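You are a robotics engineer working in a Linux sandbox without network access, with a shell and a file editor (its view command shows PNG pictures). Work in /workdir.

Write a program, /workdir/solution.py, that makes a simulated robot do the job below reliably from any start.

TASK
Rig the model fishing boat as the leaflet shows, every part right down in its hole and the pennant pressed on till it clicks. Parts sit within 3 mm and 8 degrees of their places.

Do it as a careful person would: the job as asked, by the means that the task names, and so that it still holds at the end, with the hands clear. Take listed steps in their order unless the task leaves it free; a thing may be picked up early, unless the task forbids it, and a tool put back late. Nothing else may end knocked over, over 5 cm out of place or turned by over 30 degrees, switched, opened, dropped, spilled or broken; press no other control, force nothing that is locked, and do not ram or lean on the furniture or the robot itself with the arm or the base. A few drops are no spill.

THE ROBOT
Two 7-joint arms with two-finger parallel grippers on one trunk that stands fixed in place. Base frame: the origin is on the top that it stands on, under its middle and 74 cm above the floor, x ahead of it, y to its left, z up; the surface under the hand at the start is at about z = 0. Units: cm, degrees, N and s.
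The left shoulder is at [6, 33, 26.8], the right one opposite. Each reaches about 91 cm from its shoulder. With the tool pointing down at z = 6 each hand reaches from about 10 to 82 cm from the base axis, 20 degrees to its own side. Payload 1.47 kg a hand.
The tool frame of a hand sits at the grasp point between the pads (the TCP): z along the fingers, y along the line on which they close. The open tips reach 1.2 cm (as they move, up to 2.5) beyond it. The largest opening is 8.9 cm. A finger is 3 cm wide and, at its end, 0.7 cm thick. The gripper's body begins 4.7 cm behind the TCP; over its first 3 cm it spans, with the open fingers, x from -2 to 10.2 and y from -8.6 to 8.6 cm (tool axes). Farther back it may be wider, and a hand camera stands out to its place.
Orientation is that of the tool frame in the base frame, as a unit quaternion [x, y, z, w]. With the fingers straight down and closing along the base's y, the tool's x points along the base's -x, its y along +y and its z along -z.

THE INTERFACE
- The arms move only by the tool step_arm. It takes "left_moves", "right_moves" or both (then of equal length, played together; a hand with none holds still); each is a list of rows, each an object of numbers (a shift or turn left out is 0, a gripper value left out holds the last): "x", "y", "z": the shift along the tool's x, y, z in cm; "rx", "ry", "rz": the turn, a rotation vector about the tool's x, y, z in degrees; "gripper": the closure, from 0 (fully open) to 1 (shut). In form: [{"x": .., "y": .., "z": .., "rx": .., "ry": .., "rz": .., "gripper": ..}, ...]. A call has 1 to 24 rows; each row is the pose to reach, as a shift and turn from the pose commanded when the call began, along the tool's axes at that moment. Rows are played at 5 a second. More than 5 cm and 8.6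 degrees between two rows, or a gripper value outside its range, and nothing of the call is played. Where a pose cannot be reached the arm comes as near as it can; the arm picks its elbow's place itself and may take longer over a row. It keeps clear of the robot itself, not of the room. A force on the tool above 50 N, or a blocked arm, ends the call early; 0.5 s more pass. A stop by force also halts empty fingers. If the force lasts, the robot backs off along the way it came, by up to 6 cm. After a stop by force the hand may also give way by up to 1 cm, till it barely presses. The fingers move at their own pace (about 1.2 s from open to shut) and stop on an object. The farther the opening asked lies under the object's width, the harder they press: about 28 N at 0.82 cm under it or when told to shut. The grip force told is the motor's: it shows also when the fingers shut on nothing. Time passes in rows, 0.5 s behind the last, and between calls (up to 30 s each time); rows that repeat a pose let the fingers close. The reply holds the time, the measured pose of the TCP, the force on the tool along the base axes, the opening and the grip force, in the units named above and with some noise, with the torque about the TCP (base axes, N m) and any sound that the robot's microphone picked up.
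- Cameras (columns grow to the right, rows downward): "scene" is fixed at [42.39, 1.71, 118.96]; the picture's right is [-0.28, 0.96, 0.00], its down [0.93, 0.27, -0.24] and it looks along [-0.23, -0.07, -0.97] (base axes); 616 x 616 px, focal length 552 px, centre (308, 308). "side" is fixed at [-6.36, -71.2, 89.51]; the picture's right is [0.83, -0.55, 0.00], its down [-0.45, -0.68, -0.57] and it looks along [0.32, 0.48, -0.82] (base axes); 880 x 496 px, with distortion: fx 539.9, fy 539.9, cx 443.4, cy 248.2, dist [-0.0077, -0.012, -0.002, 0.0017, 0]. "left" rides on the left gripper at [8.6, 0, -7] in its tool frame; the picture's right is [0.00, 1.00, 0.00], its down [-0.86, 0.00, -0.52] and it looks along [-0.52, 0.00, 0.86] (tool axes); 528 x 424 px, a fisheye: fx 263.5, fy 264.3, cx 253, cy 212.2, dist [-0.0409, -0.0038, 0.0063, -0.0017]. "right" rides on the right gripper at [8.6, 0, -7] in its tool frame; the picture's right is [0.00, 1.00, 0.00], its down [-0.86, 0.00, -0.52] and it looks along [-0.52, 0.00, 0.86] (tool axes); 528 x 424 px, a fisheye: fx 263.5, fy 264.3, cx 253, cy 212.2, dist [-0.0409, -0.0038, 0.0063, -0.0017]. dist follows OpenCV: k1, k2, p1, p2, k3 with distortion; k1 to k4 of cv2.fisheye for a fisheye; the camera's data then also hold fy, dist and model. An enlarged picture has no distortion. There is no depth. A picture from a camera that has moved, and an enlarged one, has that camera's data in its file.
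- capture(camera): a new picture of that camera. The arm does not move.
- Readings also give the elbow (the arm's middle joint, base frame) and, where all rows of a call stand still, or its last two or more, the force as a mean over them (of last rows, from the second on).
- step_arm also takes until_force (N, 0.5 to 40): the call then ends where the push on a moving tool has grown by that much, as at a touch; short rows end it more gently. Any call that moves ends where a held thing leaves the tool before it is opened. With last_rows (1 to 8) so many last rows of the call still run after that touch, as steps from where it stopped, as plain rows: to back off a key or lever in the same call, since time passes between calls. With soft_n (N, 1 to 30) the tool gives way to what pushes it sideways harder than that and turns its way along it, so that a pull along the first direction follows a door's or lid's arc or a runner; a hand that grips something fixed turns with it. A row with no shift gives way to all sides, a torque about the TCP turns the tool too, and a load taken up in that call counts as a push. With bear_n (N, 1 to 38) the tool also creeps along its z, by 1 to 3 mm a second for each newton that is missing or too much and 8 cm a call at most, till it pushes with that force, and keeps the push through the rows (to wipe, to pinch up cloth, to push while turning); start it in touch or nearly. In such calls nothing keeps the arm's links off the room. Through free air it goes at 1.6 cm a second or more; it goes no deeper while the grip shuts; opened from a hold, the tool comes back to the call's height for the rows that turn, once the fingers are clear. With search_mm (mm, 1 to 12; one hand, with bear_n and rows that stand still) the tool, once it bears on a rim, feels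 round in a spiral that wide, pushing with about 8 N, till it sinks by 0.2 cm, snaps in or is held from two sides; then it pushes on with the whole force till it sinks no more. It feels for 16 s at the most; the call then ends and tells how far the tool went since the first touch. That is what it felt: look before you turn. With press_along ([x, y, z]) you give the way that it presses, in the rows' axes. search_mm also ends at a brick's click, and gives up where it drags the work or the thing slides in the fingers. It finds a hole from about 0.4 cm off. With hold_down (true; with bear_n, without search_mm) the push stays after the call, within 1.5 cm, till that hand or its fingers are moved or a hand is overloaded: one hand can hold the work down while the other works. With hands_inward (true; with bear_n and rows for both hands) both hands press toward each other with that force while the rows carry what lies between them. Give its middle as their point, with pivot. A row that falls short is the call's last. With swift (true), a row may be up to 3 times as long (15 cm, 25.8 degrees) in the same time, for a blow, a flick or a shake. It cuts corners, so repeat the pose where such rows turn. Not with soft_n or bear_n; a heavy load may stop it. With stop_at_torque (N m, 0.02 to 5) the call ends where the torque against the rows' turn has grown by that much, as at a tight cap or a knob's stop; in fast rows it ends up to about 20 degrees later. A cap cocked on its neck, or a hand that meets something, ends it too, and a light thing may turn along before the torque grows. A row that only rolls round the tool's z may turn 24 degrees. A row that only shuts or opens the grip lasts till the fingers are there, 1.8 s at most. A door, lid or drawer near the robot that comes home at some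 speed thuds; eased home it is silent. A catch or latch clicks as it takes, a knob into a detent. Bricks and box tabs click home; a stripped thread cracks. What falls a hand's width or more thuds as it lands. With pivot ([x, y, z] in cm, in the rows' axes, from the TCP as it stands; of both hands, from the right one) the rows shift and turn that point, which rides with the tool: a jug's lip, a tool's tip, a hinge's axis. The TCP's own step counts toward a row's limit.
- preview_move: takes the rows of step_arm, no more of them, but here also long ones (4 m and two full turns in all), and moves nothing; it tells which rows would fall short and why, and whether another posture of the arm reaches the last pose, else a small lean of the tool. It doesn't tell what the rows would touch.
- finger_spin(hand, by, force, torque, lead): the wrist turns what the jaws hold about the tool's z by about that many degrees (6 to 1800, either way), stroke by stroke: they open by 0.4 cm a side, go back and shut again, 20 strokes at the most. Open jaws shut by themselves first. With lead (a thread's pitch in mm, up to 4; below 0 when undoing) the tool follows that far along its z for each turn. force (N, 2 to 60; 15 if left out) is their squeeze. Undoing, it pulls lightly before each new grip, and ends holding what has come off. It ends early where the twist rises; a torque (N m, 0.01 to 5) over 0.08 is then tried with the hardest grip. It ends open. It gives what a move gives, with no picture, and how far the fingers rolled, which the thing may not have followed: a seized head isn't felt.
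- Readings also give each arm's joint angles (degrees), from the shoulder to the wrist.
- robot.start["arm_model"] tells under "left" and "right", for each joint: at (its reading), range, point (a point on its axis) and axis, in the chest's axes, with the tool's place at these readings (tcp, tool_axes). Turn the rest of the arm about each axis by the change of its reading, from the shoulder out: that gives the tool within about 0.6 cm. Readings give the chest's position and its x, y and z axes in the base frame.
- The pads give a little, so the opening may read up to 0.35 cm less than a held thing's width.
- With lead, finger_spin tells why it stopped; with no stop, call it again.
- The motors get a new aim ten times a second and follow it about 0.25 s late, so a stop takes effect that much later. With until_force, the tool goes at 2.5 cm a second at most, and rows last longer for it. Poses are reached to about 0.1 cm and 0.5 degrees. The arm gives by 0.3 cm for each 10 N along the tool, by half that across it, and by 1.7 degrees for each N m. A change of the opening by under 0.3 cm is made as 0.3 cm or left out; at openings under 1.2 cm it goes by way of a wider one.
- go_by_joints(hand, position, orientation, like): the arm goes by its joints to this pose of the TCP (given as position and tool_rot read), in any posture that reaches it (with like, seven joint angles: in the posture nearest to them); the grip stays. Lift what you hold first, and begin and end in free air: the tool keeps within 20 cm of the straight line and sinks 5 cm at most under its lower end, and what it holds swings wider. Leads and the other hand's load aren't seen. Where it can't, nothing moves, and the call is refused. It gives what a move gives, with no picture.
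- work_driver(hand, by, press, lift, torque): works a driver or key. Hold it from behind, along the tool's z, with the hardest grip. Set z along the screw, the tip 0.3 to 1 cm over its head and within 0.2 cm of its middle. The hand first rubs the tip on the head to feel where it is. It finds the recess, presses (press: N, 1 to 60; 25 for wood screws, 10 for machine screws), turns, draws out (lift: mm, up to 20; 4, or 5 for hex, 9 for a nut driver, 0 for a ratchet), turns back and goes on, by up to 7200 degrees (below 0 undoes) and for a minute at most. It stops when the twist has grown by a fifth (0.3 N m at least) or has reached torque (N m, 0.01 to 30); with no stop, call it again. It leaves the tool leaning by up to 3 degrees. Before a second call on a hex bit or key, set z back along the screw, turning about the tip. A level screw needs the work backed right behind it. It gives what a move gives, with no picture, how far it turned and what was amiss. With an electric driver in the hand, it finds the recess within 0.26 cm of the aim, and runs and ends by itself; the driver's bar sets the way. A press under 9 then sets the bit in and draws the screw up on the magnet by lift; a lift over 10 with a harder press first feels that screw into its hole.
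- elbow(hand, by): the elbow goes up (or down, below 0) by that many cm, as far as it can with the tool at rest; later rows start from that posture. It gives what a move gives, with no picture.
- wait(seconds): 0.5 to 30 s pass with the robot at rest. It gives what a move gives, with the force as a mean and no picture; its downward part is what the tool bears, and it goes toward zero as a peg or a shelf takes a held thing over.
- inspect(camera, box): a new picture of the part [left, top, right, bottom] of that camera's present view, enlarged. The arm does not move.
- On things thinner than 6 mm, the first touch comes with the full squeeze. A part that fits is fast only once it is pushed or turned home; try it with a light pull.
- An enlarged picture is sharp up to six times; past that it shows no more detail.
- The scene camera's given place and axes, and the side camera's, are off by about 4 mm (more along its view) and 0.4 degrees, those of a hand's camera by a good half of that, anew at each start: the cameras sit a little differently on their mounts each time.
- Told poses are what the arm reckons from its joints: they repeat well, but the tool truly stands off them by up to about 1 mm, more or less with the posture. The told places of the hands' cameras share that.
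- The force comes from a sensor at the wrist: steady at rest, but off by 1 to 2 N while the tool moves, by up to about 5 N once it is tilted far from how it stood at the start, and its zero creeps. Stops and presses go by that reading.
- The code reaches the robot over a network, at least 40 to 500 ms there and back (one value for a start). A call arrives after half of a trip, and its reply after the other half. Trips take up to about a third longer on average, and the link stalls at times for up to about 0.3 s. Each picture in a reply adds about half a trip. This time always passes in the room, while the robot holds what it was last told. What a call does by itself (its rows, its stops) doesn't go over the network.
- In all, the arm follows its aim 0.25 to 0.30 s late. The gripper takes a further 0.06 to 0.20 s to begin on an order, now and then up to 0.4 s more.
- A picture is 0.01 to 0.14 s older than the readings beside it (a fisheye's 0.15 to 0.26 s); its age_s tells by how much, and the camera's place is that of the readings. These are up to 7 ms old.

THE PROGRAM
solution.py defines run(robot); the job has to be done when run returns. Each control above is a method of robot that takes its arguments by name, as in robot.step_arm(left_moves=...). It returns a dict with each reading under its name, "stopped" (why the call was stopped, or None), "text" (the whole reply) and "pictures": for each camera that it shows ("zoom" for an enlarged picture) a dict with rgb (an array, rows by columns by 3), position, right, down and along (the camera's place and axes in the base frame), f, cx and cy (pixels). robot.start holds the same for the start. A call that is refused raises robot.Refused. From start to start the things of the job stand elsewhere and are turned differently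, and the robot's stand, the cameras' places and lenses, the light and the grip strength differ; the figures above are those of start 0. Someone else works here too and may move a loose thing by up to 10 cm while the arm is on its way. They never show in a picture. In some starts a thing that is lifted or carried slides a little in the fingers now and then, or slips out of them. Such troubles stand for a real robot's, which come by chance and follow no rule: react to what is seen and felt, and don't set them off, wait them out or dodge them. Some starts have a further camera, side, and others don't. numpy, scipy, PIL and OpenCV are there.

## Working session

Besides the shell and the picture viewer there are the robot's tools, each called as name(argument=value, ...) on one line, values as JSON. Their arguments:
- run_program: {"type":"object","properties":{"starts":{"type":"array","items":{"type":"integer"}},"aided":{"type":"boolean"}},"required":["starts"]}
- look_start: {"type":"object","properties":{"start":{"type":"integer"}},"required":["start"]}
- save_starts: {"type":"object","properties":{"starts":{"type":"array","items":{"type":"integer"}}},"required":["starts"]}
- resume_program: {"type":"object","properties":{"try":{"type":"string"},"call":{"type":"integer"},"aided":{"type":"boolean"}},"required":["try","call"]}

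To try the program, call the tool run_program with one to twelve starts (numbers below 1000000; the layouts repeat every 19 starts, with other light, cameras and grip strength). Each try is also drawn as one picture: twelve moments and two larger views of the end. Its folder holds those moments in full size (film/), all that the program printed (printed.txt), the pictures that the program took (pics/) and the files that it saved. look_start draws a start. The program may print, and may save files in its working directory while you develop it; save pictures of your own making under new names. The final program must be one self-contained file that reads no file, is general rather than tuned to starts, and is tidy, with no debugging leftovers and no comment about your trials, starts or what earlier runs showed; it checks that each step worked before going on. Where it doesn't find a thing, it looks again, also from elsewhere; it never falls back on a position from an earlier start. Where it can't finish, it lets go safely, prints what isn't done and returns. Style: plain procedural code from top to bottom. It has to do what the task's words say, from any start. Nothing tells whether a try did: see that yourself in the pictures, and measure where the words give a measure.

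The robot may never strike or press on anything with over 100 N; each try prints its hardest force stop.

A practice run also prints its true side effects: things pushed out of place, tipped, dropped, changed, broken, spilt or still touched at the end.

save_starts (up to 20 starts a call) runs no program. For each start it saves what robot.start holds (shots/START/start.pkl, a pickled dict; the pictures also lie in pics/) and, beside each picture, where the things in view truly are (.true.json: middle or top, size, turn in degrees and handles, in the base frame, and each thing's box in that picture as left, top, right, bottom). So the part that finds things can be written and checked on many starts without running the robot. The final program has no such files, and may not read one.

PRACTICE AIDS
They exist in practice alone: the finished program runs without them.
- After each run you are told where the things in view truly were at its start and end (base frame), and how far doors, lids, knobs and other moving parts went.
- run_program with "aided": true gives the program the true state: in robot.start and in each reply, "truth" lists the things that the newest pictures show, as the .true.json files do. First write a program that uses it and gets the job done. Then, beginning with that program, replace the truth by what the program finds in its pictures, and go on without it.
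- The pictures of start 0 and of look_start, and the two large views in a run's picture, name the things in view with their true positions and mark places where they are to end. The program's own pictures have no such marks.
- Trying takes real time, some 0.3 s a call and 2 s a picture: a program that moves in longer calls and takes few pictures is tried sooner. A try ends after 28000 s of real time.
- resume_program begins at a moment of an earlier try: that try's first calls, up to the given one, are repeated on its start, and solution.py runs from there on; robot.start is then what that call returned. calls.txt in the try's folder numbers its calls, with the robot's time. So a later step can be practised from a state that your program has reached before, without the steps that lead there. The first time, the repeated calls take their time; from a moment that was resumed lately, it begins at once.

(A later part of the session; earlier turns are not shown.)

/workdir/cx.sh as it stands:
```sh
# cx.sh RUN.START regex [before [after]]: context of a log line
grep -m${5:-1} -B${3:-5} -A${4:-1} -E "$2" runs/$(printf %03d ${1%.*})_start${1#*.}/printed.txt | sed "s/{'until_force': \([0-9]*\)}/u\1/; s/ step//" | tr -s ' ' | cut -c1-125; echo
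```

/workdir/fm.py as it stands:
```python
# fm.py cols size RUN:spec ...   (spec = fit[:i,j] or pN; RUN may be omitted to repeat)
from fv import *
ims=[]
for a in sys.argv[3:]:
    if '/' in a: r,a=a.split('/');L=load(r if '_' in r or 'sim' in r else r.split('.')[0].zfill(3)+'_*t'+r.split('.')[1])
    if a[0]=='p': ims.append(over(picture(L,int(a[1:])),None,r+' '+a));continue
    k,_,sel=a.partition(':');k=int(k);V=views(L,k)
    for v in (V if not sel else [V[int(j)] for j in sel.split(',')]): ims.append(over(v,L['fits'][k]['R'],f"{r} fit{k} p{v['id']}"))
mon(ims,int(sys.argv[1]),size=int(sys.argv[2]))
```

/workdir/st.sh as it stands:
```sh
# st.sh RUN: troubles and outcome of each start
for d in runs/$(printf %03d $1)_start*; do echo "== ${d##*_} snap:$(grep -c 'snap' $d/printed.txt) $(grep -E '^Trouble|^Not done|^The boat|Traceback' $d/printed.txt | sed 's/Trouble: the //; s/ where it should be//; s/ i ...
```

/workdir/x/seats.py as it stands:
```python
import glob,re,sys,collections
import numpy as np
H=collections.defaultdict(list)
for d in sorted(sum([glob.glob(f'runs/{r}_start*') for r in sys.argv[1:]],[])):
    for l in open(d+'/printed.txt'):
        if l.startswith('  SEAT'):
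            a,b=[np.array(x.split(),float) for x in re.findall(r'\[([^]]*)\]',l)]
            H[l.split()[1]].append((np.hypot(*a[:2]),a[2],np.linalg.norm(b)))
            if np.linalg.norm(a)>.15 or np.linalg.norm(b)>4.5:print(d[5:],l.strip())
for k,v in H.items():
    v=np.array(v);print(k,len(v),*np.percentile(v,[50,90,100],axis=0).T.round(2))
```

run_program(starts=[166,200,201,202,203,204,205,206,207,208,209,210])

```text
start 166: the program ran to its end; ended at 1810 s after 697 calls; force stops 0; side effects: none; picture: runs/050_start166/film.png
truly, at the start (base frame, cm): model boat hull middle [34.6, 12.4, 4.0], turned 97.0 degrees; red mainsail middle [33.6, 51.1, 11.1], turned -63.0 degrees; white jib middle [28.4, 49.1, 8.8], turned -63.0 degrees; yellow mizzen sail middle [24.9, 43.9, 8.2], turned -63.0 degrees; fishing pole middle [15.8, 49.6, 9.8], turned -63.0 degrees; fishing pole middle [20.6, 52.1, 9.8], turned -63.0 degrees; deckhouse middle [48.7, -17.8, 1.9], turned -76.0 degrees; hatch cover middle [34.6, -12.2, 1.2], turned 73.0 degrees; windlass middle [45.8, -5.5, 1.6], turned 45.0 degrees; little cask middle [16.6, -31.6, 0.9], turned 90.0 degrees; rudder middle [20.6, 40.2, 5.1], turned -63.0 degrees; tiller middle [23.4, -21.7, 3.1], turned -89.0 degrees; blue pennant middle [23.5, -28.6, 3.4], turned -89.0 degrees; brown gift bottle middle [39.0, -39.5, 8.3], turned -76.0 degrees; brown gift bottle middle [30.5, -39.5, 8.3], turned -88.0 degrees; leaflet middle [60.7, 8.8, 13.3], turned -94.0 degrees
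truly, at the end (base frame, cm): model boat hull middle [34.6, 12.4, 4.0], turned 97.0 degrees; red mainsail middle [34.9, 9.8, 16.7], turned 97.0 degrees; white jib middle [33.1, 25.6, 14.4], turned 97.0 degrees; yellow mizzen sail middle [36.3, -2.1, 13.8], turned 97.0 degrees; fishing pole middle [38.0, 16.3, 15.4], turned -53.0 degrees; fishing pole middle [30.4, 15.5, 15.4], turned -81.0 degrees; deckhouse middle [35.4, 5.4, 8.7], turned -83.0 degrees; hatch cover middle [34.8, 10.7, 8.2], turned -83.0 degrees; windlass middle [33.7, 20.3, 8.4], turned -83.0 degrees; little cask middle [38.9, 9.0, 8.6], turned 135.0 degrees; rudder middle [36.6, -4.7, 6.0], turned 97.0 degrees; tiller middle [36.4, -3.0, 9.9], turned 97.0 degrees; blue pennant middle [34.4, 13.8, 27.4], turned 97.0 degrees; bottle carrier middle [26.0, -67.0, 11.2], turned -90.0 degrees; short divider middle [35.4, -92.5, 3.6], turned -90.0 degrees

start 200: the program ran to its end; ended at 896 s after 457 calls; force stops 0; side effects: none; picture: runs/050_start200/film.png
truly, at the start (base frame, cm): model boat hull middle [18.5, 19.2, 4.0], turned 173.0 degrees; red mainsail middle [35.2, 65.4, 11.1], turned -64.0 degrees; white jib middle [29.9, 63.6, 8.8], turned -64.0 degrees; yellow mizzen sail middle [26.3, 58.5, 8.2], turned -64.0 degrees; fishing pole middle [17.3, 64.4, 9.8], turned -64.0 degrees; fishing pole middle [22.3, 66.8, 9.8], turned -64.0 degrees; deckhouse middle [44.7, 8.7, 1.9], turned -117.0 degrees; hatch cover middle [16.9, 4.2, 1.2], turned -134.0 degrees; windlass middle [25.0, 33.2, 1.6], turned 168.0 degrees; little cask middle [41.1, 18.6, 1.8], turned 53.0 degrees; rudder middle [21.9, 54.9, 5.1], turned -64.0 degrees; tiller middle [33.3,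 -1.2, 3.1], turned -93.0 degrees; blue pennant middle [32.9, -8.2, 3.4], turned -93.0 degrees; fittings rack middle [40.1, -5.0, 1.7], turned -93.0 degrees; brown gift bottle middle [39.0, -19.5, 8.3], turned -76.0 degrees; brown gift bottle middle [30.5, -19.5, 8.3], turned -88.0 degrees
truly, at the end (base frame, cm): model boat hull middle [18.5, 19.2, 4.0], turned 174.0 degrees; red mainsail middle [21.1, 18.9, 16.7], turned 174.0 degrees; white jib middle [5.2, 20.6, 14.4], turned 174.0 degrees; yellow mizzen sail middle [33.0, 17.6, 13.8], turned 174.0 degrees; fishing pole middle [15.4, 23.3, 15.4], turned 145.0 degrees; fishing pole middle [14.6, 15.8, 15.4], turned -36.0 degrees; deckhouse middle [25.6, 18.4, 8.7], turned 174.0 degrees; hatch cover middle [20.2, 19.0, 8.2], turned -6.0 degrees; windlass middle [10.6, 20.0, 8.4], turned 174.0 degrees; little cask middle [22.8, 22.6, 8.6], turned -47.0 degrees; rudder middle [35.6, 17.3, 6.0], turned 174.0 degrees; tiller middle [33.9, 17.5, 9.9], turned 174.0 degrees; blue pennant middle [17.1, 19.4, 27.4], turned 175.0 degrees; short divider middle [35.4, -72.5, 3.6], turned -90.0 degrees; short divider middle [40.0, -72.5, 3.6], turned -90.0 degrees

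start 201: the program ran to its end; ended at 1118 s after 497 calls; force stops 0; side effects: none; picture: runs/050_start201/film.png
truly, at the start (base frame, cm): model boat hull middle [35.4, 3.7, 4.0], turned -61.0 degrees; red mainsail middle [37.0, 46.1, 11.1], turned -74.0 degrees; white jib middle [31.5, 45.1, 8.8], turned -74.0 degrees; yellow mizzen sail middle [27.1, 40.7, 8.2], turned -74.0 degrees; fishing pole middle [19.2, 48.1, 9.8], turned -74.0 degrees; fishing pole middle [24.5, 49.6, 9.8], turned -74.0 degrees; deckhouse middle [23.7, -32.5, 1.9], turned 11.0 degrees; hatch cover middle [16.5, -5.4, 1.2], turned 56.0 degrees; windlass middle [18.1, -25.7, 1.6], turned 2.0 degrees; little cask middle [51.0, -23.0, 1.8], turned -108.0 degrees; rudder middle [22.2, 37.9, 5.1], turned -74.0 degrees; tiller middle [27.1, -19.8, 3.1], turned -93.0 degrees; blue pennant middle [26.8, -26.7, 3.4], turned -93.0 degrees; brown gift bottle middle [39.0, -39.5, 8.3], turned -76.0 degrees; brown gift bottle middle [30.5, -39.5, 8.3], turned -88.0 degrees; brown gift bottle middle [22.0, -39.5, 8.3], turned -100.0 degrees
truly, at the end (base frame, cm): model boat hull middle [35.4, 3.7, 4.0], turned -61.0 degrees; red mainsail middle [34.2, 6.0, 16.7], turned -61.0 degrees; white jib middle [41.9, -8.0, 14.4], turned -61.0 degrees; yellow mizzen sail middle [28.3, 16.5, 13.8], turned -61.0 degrees; fishing pole middle [33.8, -1.2, 15.4], turned 0.0 degrees; fishing pole middle [40.5, 2.5, 15.4], turned 179.0 degrees; deckhouse middle [31.9, 9.9, 8.7], turned 119.0 degrees; hatch cover middle [34.6, 5.2, 8.2], turned 119.0 degrees; windlass middle [39.3, -3.2, 8.4], turned -61.0 degrees; little cask middle [30.1, 5.2, 8.6], turned 59.0 degrees;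 rudder middle [27.1, 18.8, 6.0], turned -61.0 degrees; tiller middle [27.9, 17.2, 9.9], turned -61.0 degrees; blue pennant middle [36.3, 2.6, 27.4], turned -61.0 degrees; bottle carrier middle [26.0, -67.0, 11.2], turned -90.0 degrees; short divider middle [35.4, -92.5, 3.6], turned -90.0 degrees

start 202: the program ran to its end; ended at 929 s after 476 calls; force stops 0; side effects: none; picture: runs/050_start202/film.png
truly, at the start (base frame, cm): model boat hull middle [28.4, 10.3, 4.0], turned -87.0 degrees; red mainsail middle [48.3, 50.7, 11.1], turned -60.0 degrees; white jib middle [43.2, 48.5, 8.8], turned -60.0 degrees; yellow mizzen sail middle [40.0, 43.1, 8.2], turned -60.0 degrees; fishing pole middle [30.6, 48.4, 9.8], turned -60.0 degrees; fishing pole middle [35.4, 51.1, 9.8], turned -60.0 degrees; deckhouse middle [16.2, -23.1, 1.9], turned 88.0 degrees; hatch cover middle [40.5, 4.0, 1.2], turned -47.0 degrees; windlass middle [43.0, -1.8, 1.6], turned 36.0 degrees; little cask middle [17.2, -8.3, 1.8], turned 17.0 degrees; rudder middle [35.9, 39.2, 5.1], turned -60.0 degrees; tiller middle [27.0, -15.4, 3.1], turned -99.0 degrees; blue pennant middle [25.8, -22.3, 3.4], turned -99.0 degrees; leaflet middle [58.0, 2.3, 13.3], turned -87.0 degrees; fittings rack middle [33.3, -19.9, 1.7], turned -99.0 degrees; brown gift bottle middle [39.0, -39.5, 8.3], turned -76.0 degrees
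truly, at the end (base frame, cm): model boat hull middle [28.4, 10.3, 4.0], turned -87.0 degrees; red mainsail middle [28.2, 12.9, 16.7], turned -87.0 degrees; white jib middle [29.1, -3.0, 14.4], turned -87.0 degrees; yellow mizzen sail middle [27.5, 24.9, 13.8], turned -87.0 degrees; fishing pole middle [24.7, 6.6, 15.4], turned 33.0 degrees; fishing pole middle [32.4, 7.0, 15.4], turned -178.0 degrees; deckhouse middle [27.9, 17.3, 8.7], turned -86.0 degrees; hatch cover middle [28.3, 12.0, 8.2], turned -87.0 degrees; windlass middle [28.8, 2.4, 8.4], turned 93.0 degrees; little cask middle [24.2, 14.0, 8.6], turned -114.0 degrees; rudder middle [27.4, 27.5, 6.0], turned -87.0 degrees; tiller middle [27.5, 25.7, 9.9], turned -87.0 degrees; blue pennant middle [28.5, 8.9, 27.4], turned -88.0 degrees; bottle carrier middle [26.0, -67.0, 11.2], turned -90.0 degrees; short divider middle [35.4, -92.5, 3.6], turned -90.0 degrees

start 203: the program ran to its end; ended at 1025 s after 571 calls; force stops 0; side effects: none; picture: runs/050_start203/film.png
truly, at the start (base frame, cm): model boat hull middle [22.8, 21.1, 4.0], turned -179.0 degrees; red mainsail middle [31.3, 61.9, 11.1], turned -52.0 degrees; white jib middle [26.6, 59.0, 8.8], turned -52.0 degrees; yellow mizzen sail middle [24.2, 53.2, 8.2], turned -52.0 degrees; fishing pole middle [14.1, 57.1, 9.8], turned -52.0 degrees; fishing pole middle [18.4, 60.5, 9.8], turned -52.0 degrees; deckhouse middle [46.0, 16.3, 1.9], turned -91.0 degrees; hatch cover middle [18.0, -10.6, 1.2], turned -170.0 degrees; windlass middle [39.9, 10.3, 1.6], turned -143.0 degrees; little cask middle [28.9, 6.7, 1.8], turned 22.0 degrees; rudder middle [20.6, 48.8, 5.1], turned -52.0 degrees; tiller middle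 [28.4, -2.0, 3.1], turned -92.0 degrees; blue pennant middle [28.2, -9.0, 3.4], turned -92.0 degrees; fittings rack middle [35.3, -5.8, 1.7], turned -92.0 degrees; brown gift bottle middle [39.0, -19.5, 8.3], turned -76.0 degrees; brown gift bottle middle [30.5, -19.5, 8.3], turned -88.0 degrees
truly, at the end (base frame, cm): model boat hull middle [22.9, 21.1, 4.0], turned -179.0 degrees; red mainsail middle [25.5, 21.2, 16.7], turned -179.0 degrees; white jib middle [9.5, 20.8, 14.4], turned -179.0 degrees; yellow mizzen sail middle [37.5, 21.5, 13.8], turned -179.0 degrees; fishing pole middle [19.3, 24.8, 15.4], turned 60.0 degrees; fishing pole middle [19.4, 17.2, 15.4], turned -149.0 degrees; deckhouse middle [30.0, 21.3, 8.7], turned -179.0 degrees; hatch cover middle [24.5, 21.1, 8.2], turned 1.0 degrees; windlass middle [14.9, 20.9, 8.4], turned 1.0 degrees; little cask middle [26.7, 25.1, 8.6], turned -64.0 degrees; rudder middle [40.1, 21.5, 6.0], turned -179.0 degrees; tiller middle [38.3, 21.5, 9.9], turned -179.0 degrees; blue pennant middle [21.5, 21.2, 27.4], turned -178.0 degrees; short divider middle [35.4, -72.5, 3.6], turned -90.0 degrees; short divider middle [40.0, -72.5, 3.6], turned -90.0 degrees

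start 204: the program ran to its end; ended at 1359 s after 595 calls; force stops 0; side effects: none; picture: runs/050_start204/film.png
truly, at the start (base frame, cm): model boat hull middle [34.6, 12.4, 4.0], turned 97.0 degrees; red mainsail middle [33.6, 51.1, 11.1], turned -63.0 degrees; white jib middle [28.4, 49.1, 8.8], turned -63.0 degrees; yellow mizzen sail middle [24.9, 43.9, 8.2], turned -63.0 degrees; fishing pole middle [15.8, 49.6, 9.8], turned -63.0 degrees; fishing pole middle [20.6, 52.1, 9.8], turned -63.0 degrees; deckhouse middle [48.7, -17.8, 1.9], turned -76.0 degrees; hatch cover middle [34.6, -12.2, 1.2], turned 73.0 degrees; windlass middle [45.8, -5.5, 1.6], turned 45.0 degrees; little cask middle [16.6, -31.6, 0.9], turned 90.0 degrees; rudder middle [20.6, 40.2, 5.1], turned -63.0 degrees; tiller middle [23.4, -21.7, 3.1], turned -89.0 degrees; blue pennant middle [23.5, -28.6, 3.4], turned -89.0 degrees; leaflet middle [60.7, 8.8, 13.3], turned -94.0 degrees; brown gift bottle middle [39.0, -39.5, 8.3], turned -76.0 degrees; brown gift bottle middle [30.5, -39.5, 8.3], turned -88.0 degrees
truly, at the end (base frame, cm): model boat hull middle [34.6, 12.5, 4.0], turned 97.0 degrees; red mainsail middle [35.0, 9.8, 16.7], turned 97.0 degrees; white jib middle [33.1, 25.7, 14.4], turned 97.0 degrees; yellow mizzen sail middle [36.4, -2.1, 13.8], turned 97.0 degrees; fishing pole middle [38.0, 16.4, 15.4], turned 7.0 degrees; fishing pole middle [30.4, 15.5, 15.4], turned -52.0 degrees; deckhouse middle [35.5, 5.4, 8.7], turned -83.0 degrees; hatch cover middle [34.8, 10.8, 8.2], turned -83.0 degrees; windlass middle [33.7, 20.3, 8.4], turned -83.0 degrees; little cask middle [39.0, 9.1, 8.6], turned -15.0 degrees; rudder middle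 [36.7, -4.7, 6.0], turned 97.0 degrees; tiller middle [36.4, -2.9, 9.9], turned 97.0 degrees; blue pennant middle [34.5, 13.8, 27.4], turned 96.0 degrees; bottle carrier middle [26.0, -67.0, 11.2], turned -90.0 degrees; short divider middle [35.4, -92.5, 3.6], turned -90.0 degrees

start 205: the program ran to its end; ended at 1033 s after 554 calls; force stops 0; side effects: none; picture: runs/050_start205/film.png
truly, at the start (base frame, cm): model boat hull middle [22.9, 19.8, 4.0], turned -97.0 degrees; red mainsail middle [46.7, 60.4, 11.1], turned -71.0 degrees; white jib middle [41.2, 59.2, 8.8], turned -71.0 degrees; yellow mizzen sail middle [37.0, 54.5, 8.2], turned -71.0 degrees; fishing pole middle [28.8, 61.5, 9.8], turned -71.0 degrees; fishing pole middle [34.0, 63.3, 9.8], turned -71.0 degrees; deckhouse middle [44.3, -0.2, 1.9], turned 177.0 degrees; hatch cover middle [31.0, -1.5, 1.2], turned -174.0 degrees; windlass middle [39.8, 14.8, 1.6], turned 180.0 degrees; little cask middle [41.9, -4.6, 1.8], turned 179.0 degrees; rudder middle [32.2, 51.5, 5.1], turned -71.0 degrees; tiller middle [14.5, -9.7, 3.1], turned -101.0 degrees; blue pennant middle [13.1, -16.5, 3.4], turned -101.0 degrees; leaflet middle [59.9, 20.7, 13.3], turned -89.0 degrees; brown gift bottle middle [39.0, -29.5, 8.3], turned -76.0 degrees; brown gift bottle middle [30.5, -29.5, 8.3], turned -88.0 degrees
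truly, at the end (base frame, cm): model boat hull middle [22.9, 19.7, 4.0], turned -96.0 degrees; red mainsail middle [23.2, 22.3, 16.7], turned -96.0 degrees; white jib middle [21.4, 6.5, 14.4], turned -97.0 degrees; yellow mizzen sail middle [24.5, 34.3, 13.8], turned -96.0 degrees; fishing pole middle [18.7, 16.7, 15.4], turned -125.0 degrees; fishing pole middle [26.3, 15.8, 15.4], turned 89.0 degrees; deckhouse middle [23.7, 26.8, 8.7], turned -97.0 degrees; hatch cover middle [23.1, 21.4, 8.2], turned -97.0 degrees; windlass middle [22.1, 11.9, 8.4], turned -96.0 degrees; little cask middle [19.5, 24.0, 8.6], turned -38.0 degrees; rudder middle [24.9, 36.8, 6.0], turned -96.0 degrees; tiller middle [24.7, 35.1, 9.9], turned -96.0 degrees; blue pennant middle [22.8, 18.4, 27.4], turned -96.0 degrees; short divider middle [35.4, -82.5, 3.6], turned -90.0 degrees; short divider middle [40.0, -82.5, 3.6], turned -90.0 degrees; bottle carrier middle [26.0, -57.0, 11.2], turned -90.0 degrees

start 206: the program ran to its end; ended at 1167 s after 505 calls; force stops 0; side effects: none; picture: runs/050_start206/film.png
truly, at the start (base frame, cm): model boat hull middle [30.7, 5.6, 4.0], turned 85.0 degrees; red mainsail middle [42.2, 38.1, 11.1], turned -120.0 degrees; white jib middle [37.7, 41.4, 8.8], turned -120.0 degrees; yellow mizzen sail middle [31.4, 41.6, 8.2], turned -120.0 degrees; fishing pole middle [31.4, 52.4, 9.8], turned -120.0 degrees; fishing pole middle [36.1, 49.6, 9.8], turned -120.0 degrees; deckhouse middle [15.4, -22.1, 1.9], turned 11.0 degrees; hatch cover middle [46.7, -33.9, 1.2], turned 101.0 degrees; windlass middle [41.1, 11.0, 1.6], turned 103.0 degrees; little cask middle [45.2, -14.4, 1.8], turned -138.0 degrees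; rudder middle [26.1, 43.2, 5.1], turned -120.0 degrees; tiller middle [24.1, -20.9, 3.1], turned -86.0 degrees; blue pennant middle [24.6, -27.8, 3.4], turned -86.0 degrees; brown gift bottle middle [39.0, -39.5, 8.3], turned -76.0 degrees; brown gift bottle middle [30.5, -39.5, 8.3], turned -88.0 degrees; fittings rack middle [31.3, -23.9, 1.7], turned -86.0 degrees
truly, at the end (base frame, cm): model boat hull middle [30.7, 5.6, 4.0], turned 85.0 degrees; red mainsail middle [30.5, 3.0, 16.7], turned 85.0 degrees; white jib middle [31.9, 18.8, 14.4], turned 85.0 degrees; yellow mizzen sail middle [29.4, -9.0, 13.8], turned 85.0 degrees; fishing pole middle [34.8, 8.8, 15.4], turned -36.0 degrees; fishing pole middle [27.2, 9.4, 15.4], turned 108.0 degrees; deckhouse middle [30.0, -1.5, 8.7], turned 85.0 degrees; hatch cover middle [30.5, 3.9, 8.2], turned -95.0 degrees; windlass middle [31.4, 13.5, 8.4], turned -95.0 degrees; little cask middle [34.2, 1.4, 8.6], turned 95.0 degrees; rudder middle [29.2, -11.6, 6.0], turned 85.0 degrees; tiller middle [29.3, -9.8, 9.9], turned 85.0 degrees; blue pennant middle [30.8, 6.9, 27.4], turned 85.0 degrees; bottle carrier middle [26.0, -67.0, 11.2], turned -90.0 degrees; short divider middle [35.4, -92.5, 3.6], turned -90.0 degrees

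start 207: the program ran to its end; ended at 935 s after 462 calls; force stops 0; side effects: none; picture: runs/050_start207/film.png
truly, at the start (base frame, cm): model boat hull middle [18.2, 13.6, 4.0], turned 172.0 degrees; red mainsail middle [44.5, 41.8, 11.1], turned -107.0 degrees; white jib middle [39.4, 44.1, 8.8], turned -107.0 degrees; yellow mizzen sail middle [33.2, 42.8, 8.2], turned -107.0 degrees; fishing pole middle [30.7, 53.2, 9.8], turned -107.0 degrees; fishing pole middle [35.9, 51.6, 9.8], turned -107.0 degrees; deckhouse middle [19.1, -21.9, 1.9], turned 81.0 degrees; hatch cover middle [16.6, -1.2, 1.2], turned 70.0 degrees; windlass middle [14.8, -13.4, 1.6], turned 34.0 degrees; little cask middle [35.3, -22.4, 1.8], turned 150.0 degrees; rudder middle [27.6, 43.2, 5.1], turned -107.0 degrees; tiller middle [30.5, -3.9, 3.1], turned -88.0 degrees; blue pennant middle [30.7, -10.8, 3.4], turned -88.0 degrees; fittings rack middle [37.6, -7.0, 1.7], turned -88.0 degrees; brown gift bottle middle [39.0, -29.5, 8.3], turned -76.0 degrees; brown gift bottle middle [30.5, -29.5, 8.3], turned -88.0 degrees
truly, at the end (base frame, cm): model boat hull middle [18.2, 13.6, 4.0], turned 172.0 degrees; red mainsail middle [20.8, 13.2, 16.7], turned 172.0 degrees; white jib middle [5.0, 15.4, 14.4], turned 172.0 degrees; yellow mizzen sail middle [32.7, 11.6, 13.8], turned 172.0 degrees; fishing pole middle [15.3, 17.9, 15.4], turned -10.0 degrees; fishing pole middle [14.2, 10.3, 15.4], turned -89.0 degrees; deckhouse middle [25.3, 12.6, 8.7], turned 172.0 degrees; hatch cover middle [19.9, 13.4, 8.2], turned -8.0 degrees; windlass middle [10.4, 14.7, 8.4], turned 172.0 degrees; little cask middle [22.6, 17.0, 8.6], turned 135.0 degrees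; rudder middle [35.3, 11.3, 6.0], turned 172.0 degrees; tiller middle [33.6, 11.5, 9.9], turned 172.0 degrees; blue pennant middle [16.9, 13.7, 27.4], turned 171.0 degrees; short divider middle [35.4, -82.5, 3.6], turned -90.0 degrees; short divider middle [40.0, -82.5, 3.6], turned -90.0 degrees; bottle carrier middle [26.0, -57.0, 11.2], turned -90.0 degrees

start 208: the program ran to its end; ended at 832 s after 441 calls; force stops 0; side effects: none; picture: runs/050_start208/film.png
truly, at the start (base frame, cm): model boat hull middle [27.7, 8.8, 4.0], turned -81.0 degrees; red mainsail middle [41.7, 44.9, 11.1], turned -73.0 degrees; white jib middle [36.3, 43.9, 8.8], turned -73.0 degrees; yellow mizzen sail middle [31.9, 39.3, 8.2], turned -73.0 degrees; fishing pole middle [23.9, 46.6, 9.8], turned -73.0 degrees; fishing pole middle [29.2, 48.2, 9.8], turned -73.0 degrees; deckhouse middle [41.4, -23.4, 1.9], turned -116.0 degrees; hatch cover middle [39.4, -34.3, 1.2], turned 176.0 degrees; windlass middle [11.8, -18.5, 1.6], turned 135.0 degrees; little cask middle [12.9, -7.6, 1.8], turned -93.0 degrees; rudder middle [27.0, 36.5, 5.1], turned -73.0 degrees; tiller middle [19.9, -25.1, 3.1], turned -90.0 degrees; blue pennant middle [19.8, -32.1, 3.4], turned -90.0 degrees; leaflet middle [52.1, 2.3, 13.3], turned -92.0 degrees; fittings rack middle [26.9, -28.6, 1.7], turned -90.0 degrees; sail rack middle [33.4, 43.2, 1.2], turned -73.0 degrees
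truly, at the end (base frame, cm): model boat hull middle [27.7, 8.8, 4.0], turned -81.0 degrees; red mainsail middle [27.3, 11.4, 16.7], turned -81.0 degrees; white jib middle [29.9, -4.3, 14.4], turned -81.0 degrees; yellow mizzen sail middle [25.4, 23.3, 13.8], turned -81.0 degrees; fishing pole middle [24.5, 4.8, 15.4], turned 99.0 degrees; fishing pole middle [32.1, 6.0, 15.4], turned -109.0 degrees; deckhouse middle [26.6, 15.8, 8.7], turned 100.0 degrees; hatch cover middle [27.4, 10.5, 8.2], turned -81.0 degrees; windlass middle [29.0, 1.0, 8.4], turned 99.0 degrees; little cask middle [23.3, 12.0, 8.6], turned -115.0 degrees; rudder middle [25.0, 25.8, 6.0], turned -81.0 degrees; tiller middle [25.3, 24.1, 9.9], turned -81.0 degrees; blue pennant middle [27.9, 7.5, 27.4], turned -78.0 degrees; bottle carrier middle [21.0, -72.0, 11.2], turned -90.0 degrees

start 209: the program ran to its end; ended at 1293 s after 645 calls; force stops 0; side effects: none; picture: runs/050_start209/film.png
truly, at the start (base frame, cm): model boat hull middle [22.3, -0.1, 4.0], turned 110.0 degrees; red mainsail middle [42.2, 29.9, 11.1], turned -112.0 degrees; white jib middle [37.3, 32.5, 8.8], turned -112.0 degrees; yellow mizzen sail middle [31.1, 31.7, 8.2], turned -112.0 degrees; fishing pole middle [29.4, 42.4, 9.8], turned -112.0 degrees; fishing pole middle [34.5, 40.3, 9.8], turned -112.0 degrees; deckhouse middle [40.3, -17.2, 1.9], turned -31.0 degrees; hatch cover middle [43.7, -27.9, 1.2], turned -31.0 degrees; windlass middle [28.1, -48.1, 1.6], turned 83.0 degrees; little cask middle [18.8, -48.9, 1.8], turned 31.0 degrees; rudder middle [25.5, 32.5, 5.1], turned -112.0 degrees; tiller middle [21.2, -26.4, 3.1], turned -112.0 degrees; blue pennant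 middle [18.6, -32.9, 3.4], turned -112.0 degrees; leaflet middle [60.3, -8.9, 13.3], turned -84.0 degrees; brown gift bottle middle [39.0, -54.5, 8.3], turned -76.0 degrees; brown gift bottle middle [30.5, -54.5, 8.3], turned -88.0 degrees
truly, at the end (base frame, cm): model boat hull middle [22.3, -0.1, 4.0], turned 110.0 degrees; red mainsail middle [23.2, -2.5, 16.7], turned 110.0 degrees; white jib middle [17.8, 12.5, 14.4], turned 109.0 degrees; yellow mizzen sail middle [27.2, -13.8, 13.8], turned 110.0 degrees; fishing pole middle [24.7, 4.5, 15.4], turned -129.0 degrees; fishing pole middle [17.5, 2.0, 15.4], turned -70.0 degrees; deckhouse middle [24.6, -6.7, 8.7], turned -70.0 degrees; hatch cover middle [22.9, -1.7, 8.2], turned 110.0 degrees; windlass middle [19.6, 7.4, 8.4], turned 110.0 degrees; little cask middle [27.2, -2.4, 8.6], turned 169.0 degrees; rudder middle [28.1, -16.3, 6.0], turned 110.0 degrees; tiller middle [27.5, -14.6, 9.9], turned 110.0 degrees; blue pennant middle [21.9, 1.3, 27.4], turned 110.0 degrees; bottle carrier middle [26.0, -82.0, 11.2], turned -90.0 degrees; yellow gift bottle middle [22.0, -63.3, 8.3], turned -100.0 degrees; yellow gift bottle middle [30.5, -63.3, 8.3], turned -88.0 degrees

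start 210: the program ran to its end; ended at 1025 s after 548 calls; force stops 0; side effects: none; picture: runs/050_start210/film.png
truly, at the start (base frame, cm): model boat hull middle [29.8, 26.9, 4.0], turned 16.0 degrees; red mainsail middle [30.8, 52.1, 11.1], turned -126.0 degrees; white jib middle [26.7, 55.9, 8.8], turned -126.0 degrees; yellow mizzen sail middle [20.4, 56.6, 8.2], turned -126.0 degrees; fishing pole middle [21.4, 67.4, 9.8], turned -126.0 degrees; fishing pole middle [25.9, 64.1, 9.8], turned -126.0 degrees; deckhouse middle [43.7, 9.5, 1.7], turned 140.0 degrees; hatch cover middle [39.9, 12.3, 1.2], turned 12.0 degrees; windlass middle [45.5, -12.2, 1.6], turned 41.0 degrees; little cask middle [18.1, -15.6, 1.8], turned -63.0 degrees; rudder middle [15.2, 58.8, 5.1], turned -126.0 degrees; tiller middle [30.5, 2.3, 3.1], turned -88.0 degrees; blue pennant middle [30.7, -4.7, 3.4], turned -88.0 degrees; fittings rack middle [37.6, -1.0, 1.7], turned -88.0 degrees; sail rack middle [24.4, 57.8, 1.2], turned -126.0 degrees
truly, at the end (base frame, cm): model boat hull middle [29.8, 26.9, 4.0], turned 16.0 degrees; red mainsail middle [27.3, 26.2, 16.7], turned 16.0 degrees; white jib middle [42.6, 30.6, 14.4], turned 16.0 degrees; yellow mizzen sail middle [15.8, 22.8, 13.8], turned 16.0 degrees; fishing pole middle [34.2, 24.2, 15.4], turned 168.0 degrees; fishing pole middle [32.1, 31.5, 15.4], turned 15.0 degrees; deckhouse middle [23.0, 24.9, 8.7], turned -164.0 degrees; hatch cover middle [28.2, 26.4, 8.2], turned -164.0 degrees; windlass middle [37.4, 29.1, 8.4], turned 16.0 degrees; little cask middle [27.2, 22.0, 8.6], turned 133.0 degrees; rudder middle [13.3, 22.0, 6.0], turned 16.0 degrees; tiller middle [15.0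, 22.5, 9.9], turned 16.0 degrees; blue pennant middle [31.1, 27.4, 27.4], turned 14.0 degrees; short divider middle [35.4, -82.5, 3.6], turned -90.0 degrees; short divider middle [40.0, -82.5, 3.6], turned -90.0 degrees; bottle carrier middle [26.0, -57.0, 11.2], turned -90.0 degrees
```

```bash
cd /workdir; sh st.sh 50; ls runs/050_start166 | head; python3 x/seats.py 050 2>&1 | tail -15; cat src/*.py | wc
```

```text
== start166 snap:1 rudder has slid. cask has slipped out. right hand has fallen short. left hand has fallen short. right hand has fallen short. left hand has fallen short. left hand has met something. right hand has met something. left hand has fallen short. cask has slid. mizzen has slid. The boat is rigged. 
== start200 snap:1 The boat is rigged. 
== start201 snap:1 cask is not. The boat is rigged. 
== start202 snap:1 cask is not. pennant has slid. The boat is rigged. 
== start203 snap:1 pole 1 is not. The boat is rigged. 
== start204 snap:1 cask has slipped out. The boat is rigged. 
== start205 snap:1 pole 1 is not. 2 pole 2 has slid. The boat is rigged. 
== start206 snap:1 hatch is not. hatch has slipped out. The boat is rigged. 
== start207 snap:1 The boat is rigged. 
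== start208 snap:1 pennant has slid. The boat is rigged. 
== start209 snap:1 rudder has slipped out. The boat is rigged. 
== start210 snap:1 mainsail has slid. pennant has slid. The boat is rigged. 
calls.txt
film
film.png
log.pkl
pics
printed.txt
solution.py
050_start208 SEAT pennant True [ 0.02 -0.02  0.17] [0.5 0.9 2.3]
050_start209 SEAT pennant False [-0.16  0.03  0.13] [-0.2  0.  -7.9]
050_start209 SEAT pennant True [-0.01 -0.03  0.15] [ 0.2  0.4 -0.1]
050_start210 SEAT pennant True [0.02 0.06 0.22] [-0.3  0.4 -1. ]
rudder 12 [0.04 0.04 0.04] [0.04 0.05 0.05] [2.42 2.63 2.65]
tiller 12 [0.03 0.08 0.08] [0.   0.03 0.03] [1.04 1.98 2.01]
deckhouse 12 [0.02 0.04 0.05] [0.   0.06 0.07] [0.46 0.7  0.87]
hatch 12 [0.03 0.04 0.05] [-0.    0.02  0.06] [0.47 0.7  0.77]
cask 12 [0.04 0.09 0.13] [0.   0.04 0.05] [0.65 0.86 0.88]
windlass 12 [0.03 0.04 0.04] [-0.04 -0.01  0.02] [0.64 1.27 1.32]
mizzen 12 [0.04 0.05 0.05] [-0.02 -0.01  0.  ] [1.9  1.99 2.01]
mainsail 12 [0.03 0.05 0.07] [-0.    0.02  0.04] [1.8  1.94 2.11]
jib 12 [0.03 0.04 0.04] [0.   0.06 0.07] [0.29 0.42 0.45]
pole 24 [0.05 0.1  0.1 ] [-0.02  0.    0.12] [0.32 0.47 0.52]
pennant 25 [0.07 0.22 0.24] [0.1  0.2  0.24] [0.87 2.57 7.9 ]
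   2139   13313  106883
```

```bash
cd /workdir && sed -n '/Trouble: the cask has slipped/,/Trouble: the cask has slid/p' runs/050_start166/printed.txt | tr -s ' \n' | grep -E -B2 "Trouble|PLAN" | grep -v "^--" | sed "s/{'until_force': \([0-9]*\)}/u\1/; s/ step//" | grep -v -E "fit[0-9]+ cask p\[[0-9]+, [0-9]+, " | cut -c1-200 | head -70; sh cx.sh 50.166 "cask has slipped" 8 0
```

```text
Trouble: the cask has slipped out.
 MATCH85 cask 4 1.5 [1.2 0.8 1.1 1.2] [ 15.8 -31.8 0.7] up0.1 err None
 PLAN cask right 11.1 lean 39 - w 1.87 tcp [2.2 1.27 0.09] x [0.43 0.25 0.87] to [0, 0, 9] 
 fit86 cask p[64] sup 0.87 d [-0.07 -0. -0. ] r [ 0.4 0.7 -0.2]
 #202 t467 r [17.3, -31.14, 4.1] F[0.2, 0.6, -0.3] w2.77 u6 ["right hand out of reach, approached as far as the arm can: row 18 (row 18: the arm would meet the robot's body; short by 0.5 cm and 0.0 de
Trouble: the right hand has fallen short.
 #213 t521 go_b l [16.85, -30.05, 7.81] F[-0.5, 0.1, 0.2] w0.0 
 #214 t524 l [16.28, -32.67, 4.06] F[-0.2, -0.1, 0.6] w0.0 u6 ["left hand out of reach, approached as far as the arm can: row 10 (row 10: the arm would meet the robot's body; short by 0.4 cm and 0.0 d
Trouble: the left hand has fallen short.
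 MATCH104 cask 4 1.5 [1.2 0.8 1.1 1.1] [ 15.8 -31.8 0.7] up0.1 err None
 PLAN cask right 12.9 lean 41 - w 1.87 tcp [-1.63 -1.94 0.09] x [-0.32 -0.38 0.87] to [0, 0, 9] 
 fit105 cask p[73] sup 0.87 d [-0.06 -0.02 0.02] r [-0.2 -0.5 0.2]
 #245 t626 r [17.37, -30.96, 4.04] F[-0.5, 0.2, -0.7] w2.77 u6 ["right hand out of reach, approached as far as the arm can: row 15 (row 15: the arm would meet the robot's body; short by 0.5 cm and 0.0
Trouble: the right hand has fallen short.
 #257 t682 go_b l [14.41, -24.98, 5.79] F[-0.3, -0.2, 0.6] w0.0 
 #258 t684 l [14.97, -27.2, 3.96] F[-0.4, 0.4, 0.7] w0.0 u6 ["left hand out of reach, approached as far as the arm can: row 8 (row 8: the arm would meet the robot's body; short by 0.7 cm and 0.0 degre
Trouble: the left hand has fallen short.
 MATCH124 cask 4 1.5 [1.2 0.7 1.2 1.2] [ 15.8 -31.8 0.7] up0.1 err None
 PLAN cask left 8.9 lean 11 - w 0.8 tcp [ 1.16 2.02 -1.7 ] x [-0. -0. -1.] to [0, 0, 9] 
 fit125 cask p[82] sup 0.89 d [0.02 0.01 0.02] r [-0.8 0.4 0.6]
 #297 t804 l [18.87, -31.48, 5.27] F[0.3, -0.4, 1.3] w1.68 u6 stopped in row 19 (left hand): FORCE 
Trouble: the left hand has met something.
 #298 t809 l [20.05, -30.32, 13.99] F[-0.1, 0.1, 0.6] w1.68 u20 
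 PLAN cask right 9.6 lean 11 - w 0.8 tcp [ 1.16 2.02 -1.7 ] x [-0. -0. -1.] to [0, 0, 9] 
 fit126 cask p[83] sup 0.85 d [ 0.1 0.1 -0.13] r [-0.6 -0.2 0. ]
 #310 t859 r [18.81, -31.24, 5.29] F[-1.4, 0.6, 1.1] w1.76 u6 stopped in row 16 (right hand): FORCE 
Trouble: the right hand has met something.
 #321 t910 go_b l [18.0, -31.82, 8.37] F[0.0, -0.2, 0.7] w0.0 
 #322 t913 l [16.92, -33.42, 4.44] F[0.0, 0.1, 0.8] w0.0 u6 ["left hand out of reach, approached as far as the arm can: row 11 (row 11: the arm would meet the robot's body; short by 0.7 cm and 0.0 deg
Trouble: the left hand has fallen short.
 MATCH157 cask 4 1.5 [1.2 0.8 1.1 1.2] [ 15.8 -31.8 0.7] up0.1 err None
 PLAN cask left 10.0 lean 10 - w 0.8 tcp [ 1.16 2.02 -1.7 ] x [-0. -0. -1.] to [0, 0, 9] 
 fit161 cask p[102] sup 0.38 d [-0.22 -0. 0.15] r [ 0. 16.2 0.2]
 fit162 cask p[102] sup 0.78 d [-0.55 0. -0.06] r [-0. 29.7 0.3]
Trouble: the cask has slid in the fingers.
 #159 t342 l [14.04, -19.7, 21.31] F[-0.1, 0.0, 0.7] w2.81 
 #160 t344 go_b l [20.78, -29.71, 9.77] F[-0.1, -0.3, 0.1] w2.81 
 fit67 cask p[54] sup 0.83 d [ 0.04 0.01 -0.05] r [-0. 0. -1.1]
 #162 t348 l [17.13, -31.17, 3.39] F[-0.1, -0.1, 0.4] w2.81 u6 
 fit68 cask p[54, 55] sup 0.76 d [0.12 0.02 0.01] r [-0. 0. -0.6]
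 #164 t351 l [17.26, -31.18, 3.54] F[0.3, -0.2, 3.3] w1.6 
 #165 t352 l [17.14, -31.16, 4.49] F[0.0, 0.0, 0.1] w0.0 u20 stopped in row 2 (left hand): the held thing left the tool 
 #166 t353 l [17.14, -31.12, 4.52] F[0.0, -0.1, 0.2] w2.5 
Trouble: the cask has slipped out.
```

```bash
cd /workdir && cat x/debug.py
```

```text
# ======== DEV ONLY
import pickle, time, traceback
np.set_printoptions(precision=2, suppress=True, linewidth=200)
DBG = dict(n=0, calls=0, t0=time.time(), raw=[])
def _draw(view, T):
    im = cv2.resize(view["rgb"], None, fx=1.5, fy=1.5, interpolation=cv2.INTER_CUBIC)
    for u in project(view, apply(T, outline(view, T)[0])):
        cv2.circle(im, tuple(np.round(u * 1.5 + .25).astype(int).tolist()), 1, (0, 255, 255), -1)
    return im
_rp = read_picture
def read_picture(hand, shot):
    p = _rp(hand, shot); p["rgb"] = shot["rgb"]; p["id"] = len(DBG["raw"]); DBG["raw"].append(0)
    small = {k: v for k, v in p.items() if k not in ("smooth", "slopes", "distances", "rgb")}
    small["jpg"] = cv2.imencode(".jpg", shot["rgb"][..., ::-1], [cv2.IMWRITE_JPEG_QUALITY, 97, cv2.IMWRITE_JPEG_SAMPLING_FACTOR, 0x111111])[1]
    DBG["raw"][-1] = small
    return p
_vo = view_of
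def view_of(picture, name, *a):
    return dict(_vo(picture, name, *a), name=name)
_fit = fit
FITS = []
def fit(views, T, frame, play):
    R, s = _fit(views, T, frame, play)
    d = inverse(frame) @ R @ inverse(T) @ frame
    print(f"  fit{len(FITS)} {views[0]['name']} p{[v['id'] for v in views]} sup {s:.2f} d {d[:3,3]} r {turn_vector(d[:3,:3]).round(1)}")
    FITS.append(dict(name=views[0]["name"], views=[(v["id"], v["screens"]) for v in views], T=T, frame=frame, play=play, R=R, s=s))
    return R, s
_search = search
def search(name, pictures, allowed, spots, *a):
    r = _search(name, pictures, allowed, spots, *a)
    if len(pictures) > 1: print("  search", name, [p["id"] for p in pictures], [(round(float(s), 2), middle_of(name, T).round(1).tolist(), round(float(T[2, 2]), 1)) for s, T in r[:3]])
    return r
class _Spy:
    def __init__(s, r): s._r = r; s.start = r.start; s.Refused = r.Refused
    def __getattr__(s, k):
        f = getattr(s._r, k)
        def g(**kw):
            DBG["calls"] += 1
            try: r = f(**kw)
            except s.Refused as e:
                print("  REFUSED", k, str(e)[:20], kw.get("hand"), *([now[kw["hand"]]["posture"].round().tolist(), np.round(kw["like"]).tolist(), now[OTHER[kw["hand"]]]["posture"].round().tolist()] if "like" in kw else [])); raise
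            if k == "inspect": DBG["truth"] = (r.get("truth") or []) + [t for t in DBG.get("truth") or [] if t["name"] not in [u["name"] for u in r.get("truth") or []]]
            else:
                h = kw.get("hand") or ("left" if "left_moves" in kw else "right")
                snd = [l for l in r["text"].split("\n") if "heard" in l.lower() or "click" in l.lower() or "thud" in l.lower() or "short" in l.lower() or "search" in l.lower()]
                print(f"  #{DBG['calls']} t{r['clock']:.0f} {k[:4]} {h[0]} {r[h+'_position']} F{r[h+'_wrist_force']} w{r[h+'_grip_width']}", {a: b for a, b in kw.items() if np.isscalar(b) and a != 'hand'} or "", (r["stopped"] or "").replace("the force on the tool changed by as much as was asked","FORCE")[:70].split(";")[0], snd or "")
            return r
        return g
def _trace(fn):
    def g(*a, **k):
        print(">", fn.__name__, *[x for x in a if isinstance(x, str)], f"[{time.time()-DBG['t0']:.0f}s]")
        STATES[DBG["calls"]] = pickle.dumps((dict(places), {k: v for k, v in now.items() if k not in ("robot", "refusals")}))
        if time.process_time() > CPU_LIMIT: raise KeyboardInterrupt("cpu limit")
        return fn(*a, **k)
    return g
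CPU_LIMIT = 2400
STATES = {}
for _n in TRACED: globals()[_n] = _trace(globals()[_n])
_run = run
def run(robot):
    try: _run(_Spy(robot))
    except BaseException: traceback.print_exc(file=__import__("sys").stdout)
    pickle.dump(dict(raw=DBG["raw"], fits=FITS, states=STATES), open("log.pkl", "wb"))
    print(f"END {time.time()-DBG['t0']:.0f}s cpu {time.process_time():.0f}", "\n" * 3000)
_tk0 = take
_push = push
def push(hand, seat, force):
    a = inverse(seat) @ held_pose(hand); h = _push(hand, seat, force); off = inverse(seat) @ held_pose(hand)
    print("  OFF", force, a[:2, 3], off[:3, 3], turn_vector(off[:3, :3]).round(1)); return h
_cs = check_seated
def check_seated(hand, name):
    _cs(hand, name); off = inverse(nearest_seat(name, places[name])) @ places[name]
    print("  SEAT", name, is_home(name), off[:3, 3], turn_vector(off[:3, :3]).round(1))
_ma = matches_about
def matches_about(name, views, target, reach, earlier):
    r = _ma(name, views, target, reach, earlier)
    if r:
        T = r[0][1]; tr = [t for t in DBG.get("truth") or [] if kind(name) in t["name"].replace("hatch cover", "hatch")]
        e = min([(round(float(np.linalg.norm(middle_of(name, T) - t["centre"])), 1), round(abs(t["tilt"] - np.degrees(np.arccos(T[2, 2].clip(-1, 1)))))) for t in tr], default=None)
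        FITS.append(dict(name=name, views=[(v["id"], v["screens"]) for v in views], T=T, R=T, frame=T, play=None, s=0, target=target, reach=reach))
        print(f"  MATCH{len(FITS)-1}", name, len(views), reach, np.round([rate(v, T, T[None], .05)[0] for v in views], 1), middle_of(name, T).round(1), f"up{T[2, 2]:.1f}", "err", e)
    return r

def take(name, p):
    H = inverse(p["pick"]["hold"]); ln = lambda T: round(float(np.degrees(np.arccos(np.clip(-T[2, 2], -1, 1)))))
    print("  PLAN", name, p["hand"], round(p["cost"], 1), "PASS" * bool(holder()), "lean", ln(p["pick"]["part"] @ H), ln(p["put"]["part"] @ H) if p["put"] else "-", "w", p["width"], "tcp", H[:3, 3], "x", H[:3, 0], "to", [0, 0, 9], "OUT" * bool(p["pick"]["shift"].any()))
    return _tk0(name, p)
_attempt = attempt
def attempt(action, *a):
    def g():
        try: action(*a)
        except (Trouble, now["robot"].Refused): raise
        except Exception:
            traceback.print_exc(file=__import__("sys").stdout); raise
    return _attempt(g)
```

```bash
cd /workdir && for s in 50.204 50.166 49.128 49.147 45.109; do sh cx.sh $s "PLAN cask" 0 0 3; grep -m1 -A4 -E "fit[0-9]+ cask p\[[0-9]+, [0-9]+\] " runs/$(printf %03d ${s%.*})_start${s#*.}/printed.txt | tr -s ' ' | cut -c1-130; done; python3 fm.py 4 330 50.166/68 85:0,1 125 126 161 p104
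```

```text
 PLAN cask left 11.1 lean 31 - w 1.87 tcp [ 0.44 -2.5 0.09] x [-0.09 0.49 -0.87] to [0, 0, 9] 
--
 PLAN cask left 10.1 lean 17 - w 1.87 tcp [0. 2.35 2.4 ] x [-0. -0. 1.] to [0, 0, 9] 
--
 PLAN cask right 7.5 lean 9 - w 1.87 tcp [ 0.41 2.3 -0.01] x [ 0.04 0.25 -0.97] to [0, 0, 9] 

 fit65 cask p[53, 54] sup 0.77 d [-0.03 -0.07 0.01] r [-0. 0.1 -0.8]
 #155 t336 step l [17.19, -31.19, 3.56] F[0.5, 0.5, 2.6] w1.56 
 #156 t337 step l [17.07, -31.11, 4.39] F[-0.1, -0.1, 0.0] w0.0 {'until_force': 20} stopped in row 2 (left hand): the held thing l
 #157 t338 step l [17.1, -31.12, 4.39] F[-0.2, 0.0, 0.0] w2.48 
Trouble: the cask has slipped out.
 PLAN cask left 11.1 lean 31 - w 1.87 tcp [ 0.44 -2.5 0.09] x [-0.09 0.49 -0.87] to [0, 0, 9] 
--
 PLAN cask right 11.1 lean 39 - w 1.87 tcp [2.2 1.27 0.09] x [0.43 0.25 0.87] to [0, 0, 9] 
--
 PLAN cask right 12.9 lean 41 - w 1.87 tcp [-1.63 -1.94 0.09] x [-0.32 -0.38 0.87] to [0, 0, 9] 

 fit68 cask p[54, 55] sup 0.76 d [0.12 0.02 0.01] r [-0. 0. -0.6]
 #164 t351 step l [17.26, -31.18, 3.54] F[0.3, -0.2, 3.3] w1.6 
 #165 t352 step l [17.14, -31.16, 4.49] F[0.0, 0.0, 0.1] w0.0 {'until_force': 20} stopped in row 2 (left hand): the held thing lef
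 #166 t353 step l [17.14, -31.12, 4.52] F[0.0, -0.1, 0.2] w2.5 
Trouble: the cask has slipped out.
 PLAN cask left 10.5 lean 18 - w 1.87 tcp [ 0.44 -2.49 0.76] x [-0.04 0.25 -0.97] to [0, 0, 9] 
--
 PLAN cask right 6.0 lean 8 - w 0.8 tcp [-2. -1.16 -1.12] x [-0.22 -0.13 -0.97] to [0, 0, 9] 
--
 PLAN cask left 1.7 PASS lean 15 0 w 1.87 tcp [0.43 0.25 3.55] x [ 0.87 0.5 -0. ] to [0, 0, 9] 

 fit65 cask p[59, 60] sup 0.65 d [-0.12 -0.12 -0.13] r [ 0. -0.1 -0.6]
 #150 t319 step l [16.46, -31.06, 3.28] F[-0.6, 0.0, 0.7] w1.84 
 #151 t328 step l [16.39, -31.08, 24.32] F[-0.8, 0.1, 0.5] w1.84 {'until_force': 20} 
> set_down left [674s]
 #152 t343 go_b l [22.26, -5.62, 9.45] F[0.4, 0.0, 0.9] w1.84 
 PLAN cask left 11.1 lean 31 - w 1.87 tcp [ 0.44 -2.5 0.09] x [-0.09 0.49 -0.87] to [0, 0, 9] 
--
 PLAN cask left 5.4 lean 0 - w 0.8 tcp [-0. -2.13 -1.7 ] x [ 0. 0. -1.] to [0, 0, 9] 
--
 PLAN cask right 3.6 PASS lean 49 15 w 1.87 tcp [-0. -1.09 3.54] x [-0. -0.97 -0.26] to [0, 0, 9] 

 fit84 cask p[73, 74] sup 0.78 d [0.27 0.14 0. ] r [-0. 0.1 -1.2]
 #184 t385 step l [17.24, -31.06, 3.4] F[0.8, -0.7, -0.8] w2.81 {'until_force': 6} 
 #185 t386 step l [17.27, -31.06, 3.45] F[1.4, -0.4, 0.8] w1.6 
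 #186 t393 step l [17.26, -31.07, 16.88] F[0.6, -0.9, -0.8] w1.48 {'until_force': 20} 
> set_down left [741s]
 PLAN cask left 9.9 lean 18 - w 1.87 tcp [ 0.44 -2.49 -0.24] x [-0.04 0.25 -0.97] to [0, 0, 9] 
--
 PLAN cask right 13.1 lean 12 - w 1.87 tcp [2.31 0.41 0.4 ] x [-0. -0. -1.] to [0, 0, 9] 
--
 PLAN cask left 12.0 lean 25 - w 1.87 tcp [ 2.49 0.44 -0.24] x [-0.25 -0.04 -0.97] to [0, 0, 9] 

 fit121 cask p[108, 109] sup 0.70 d [ 0.17 0.09 -0.04] r [ 0. -0. -1.9]
 #282 t476 step l [17.77, -31.26, 3.84] F[1.1, 0.4, 5.8] w0.0 
 #283 t478 step l [17.77, -31.26, 3.86] F[0.2, 0.0, 0.1] w2.81 
Trouble: the fingers have not got the cask.
 #284 t482 step l [19.17, -29.97, 9.02] F[-0.3, 0.0, 0.1] w2.81 {'until_force': 20} 
```

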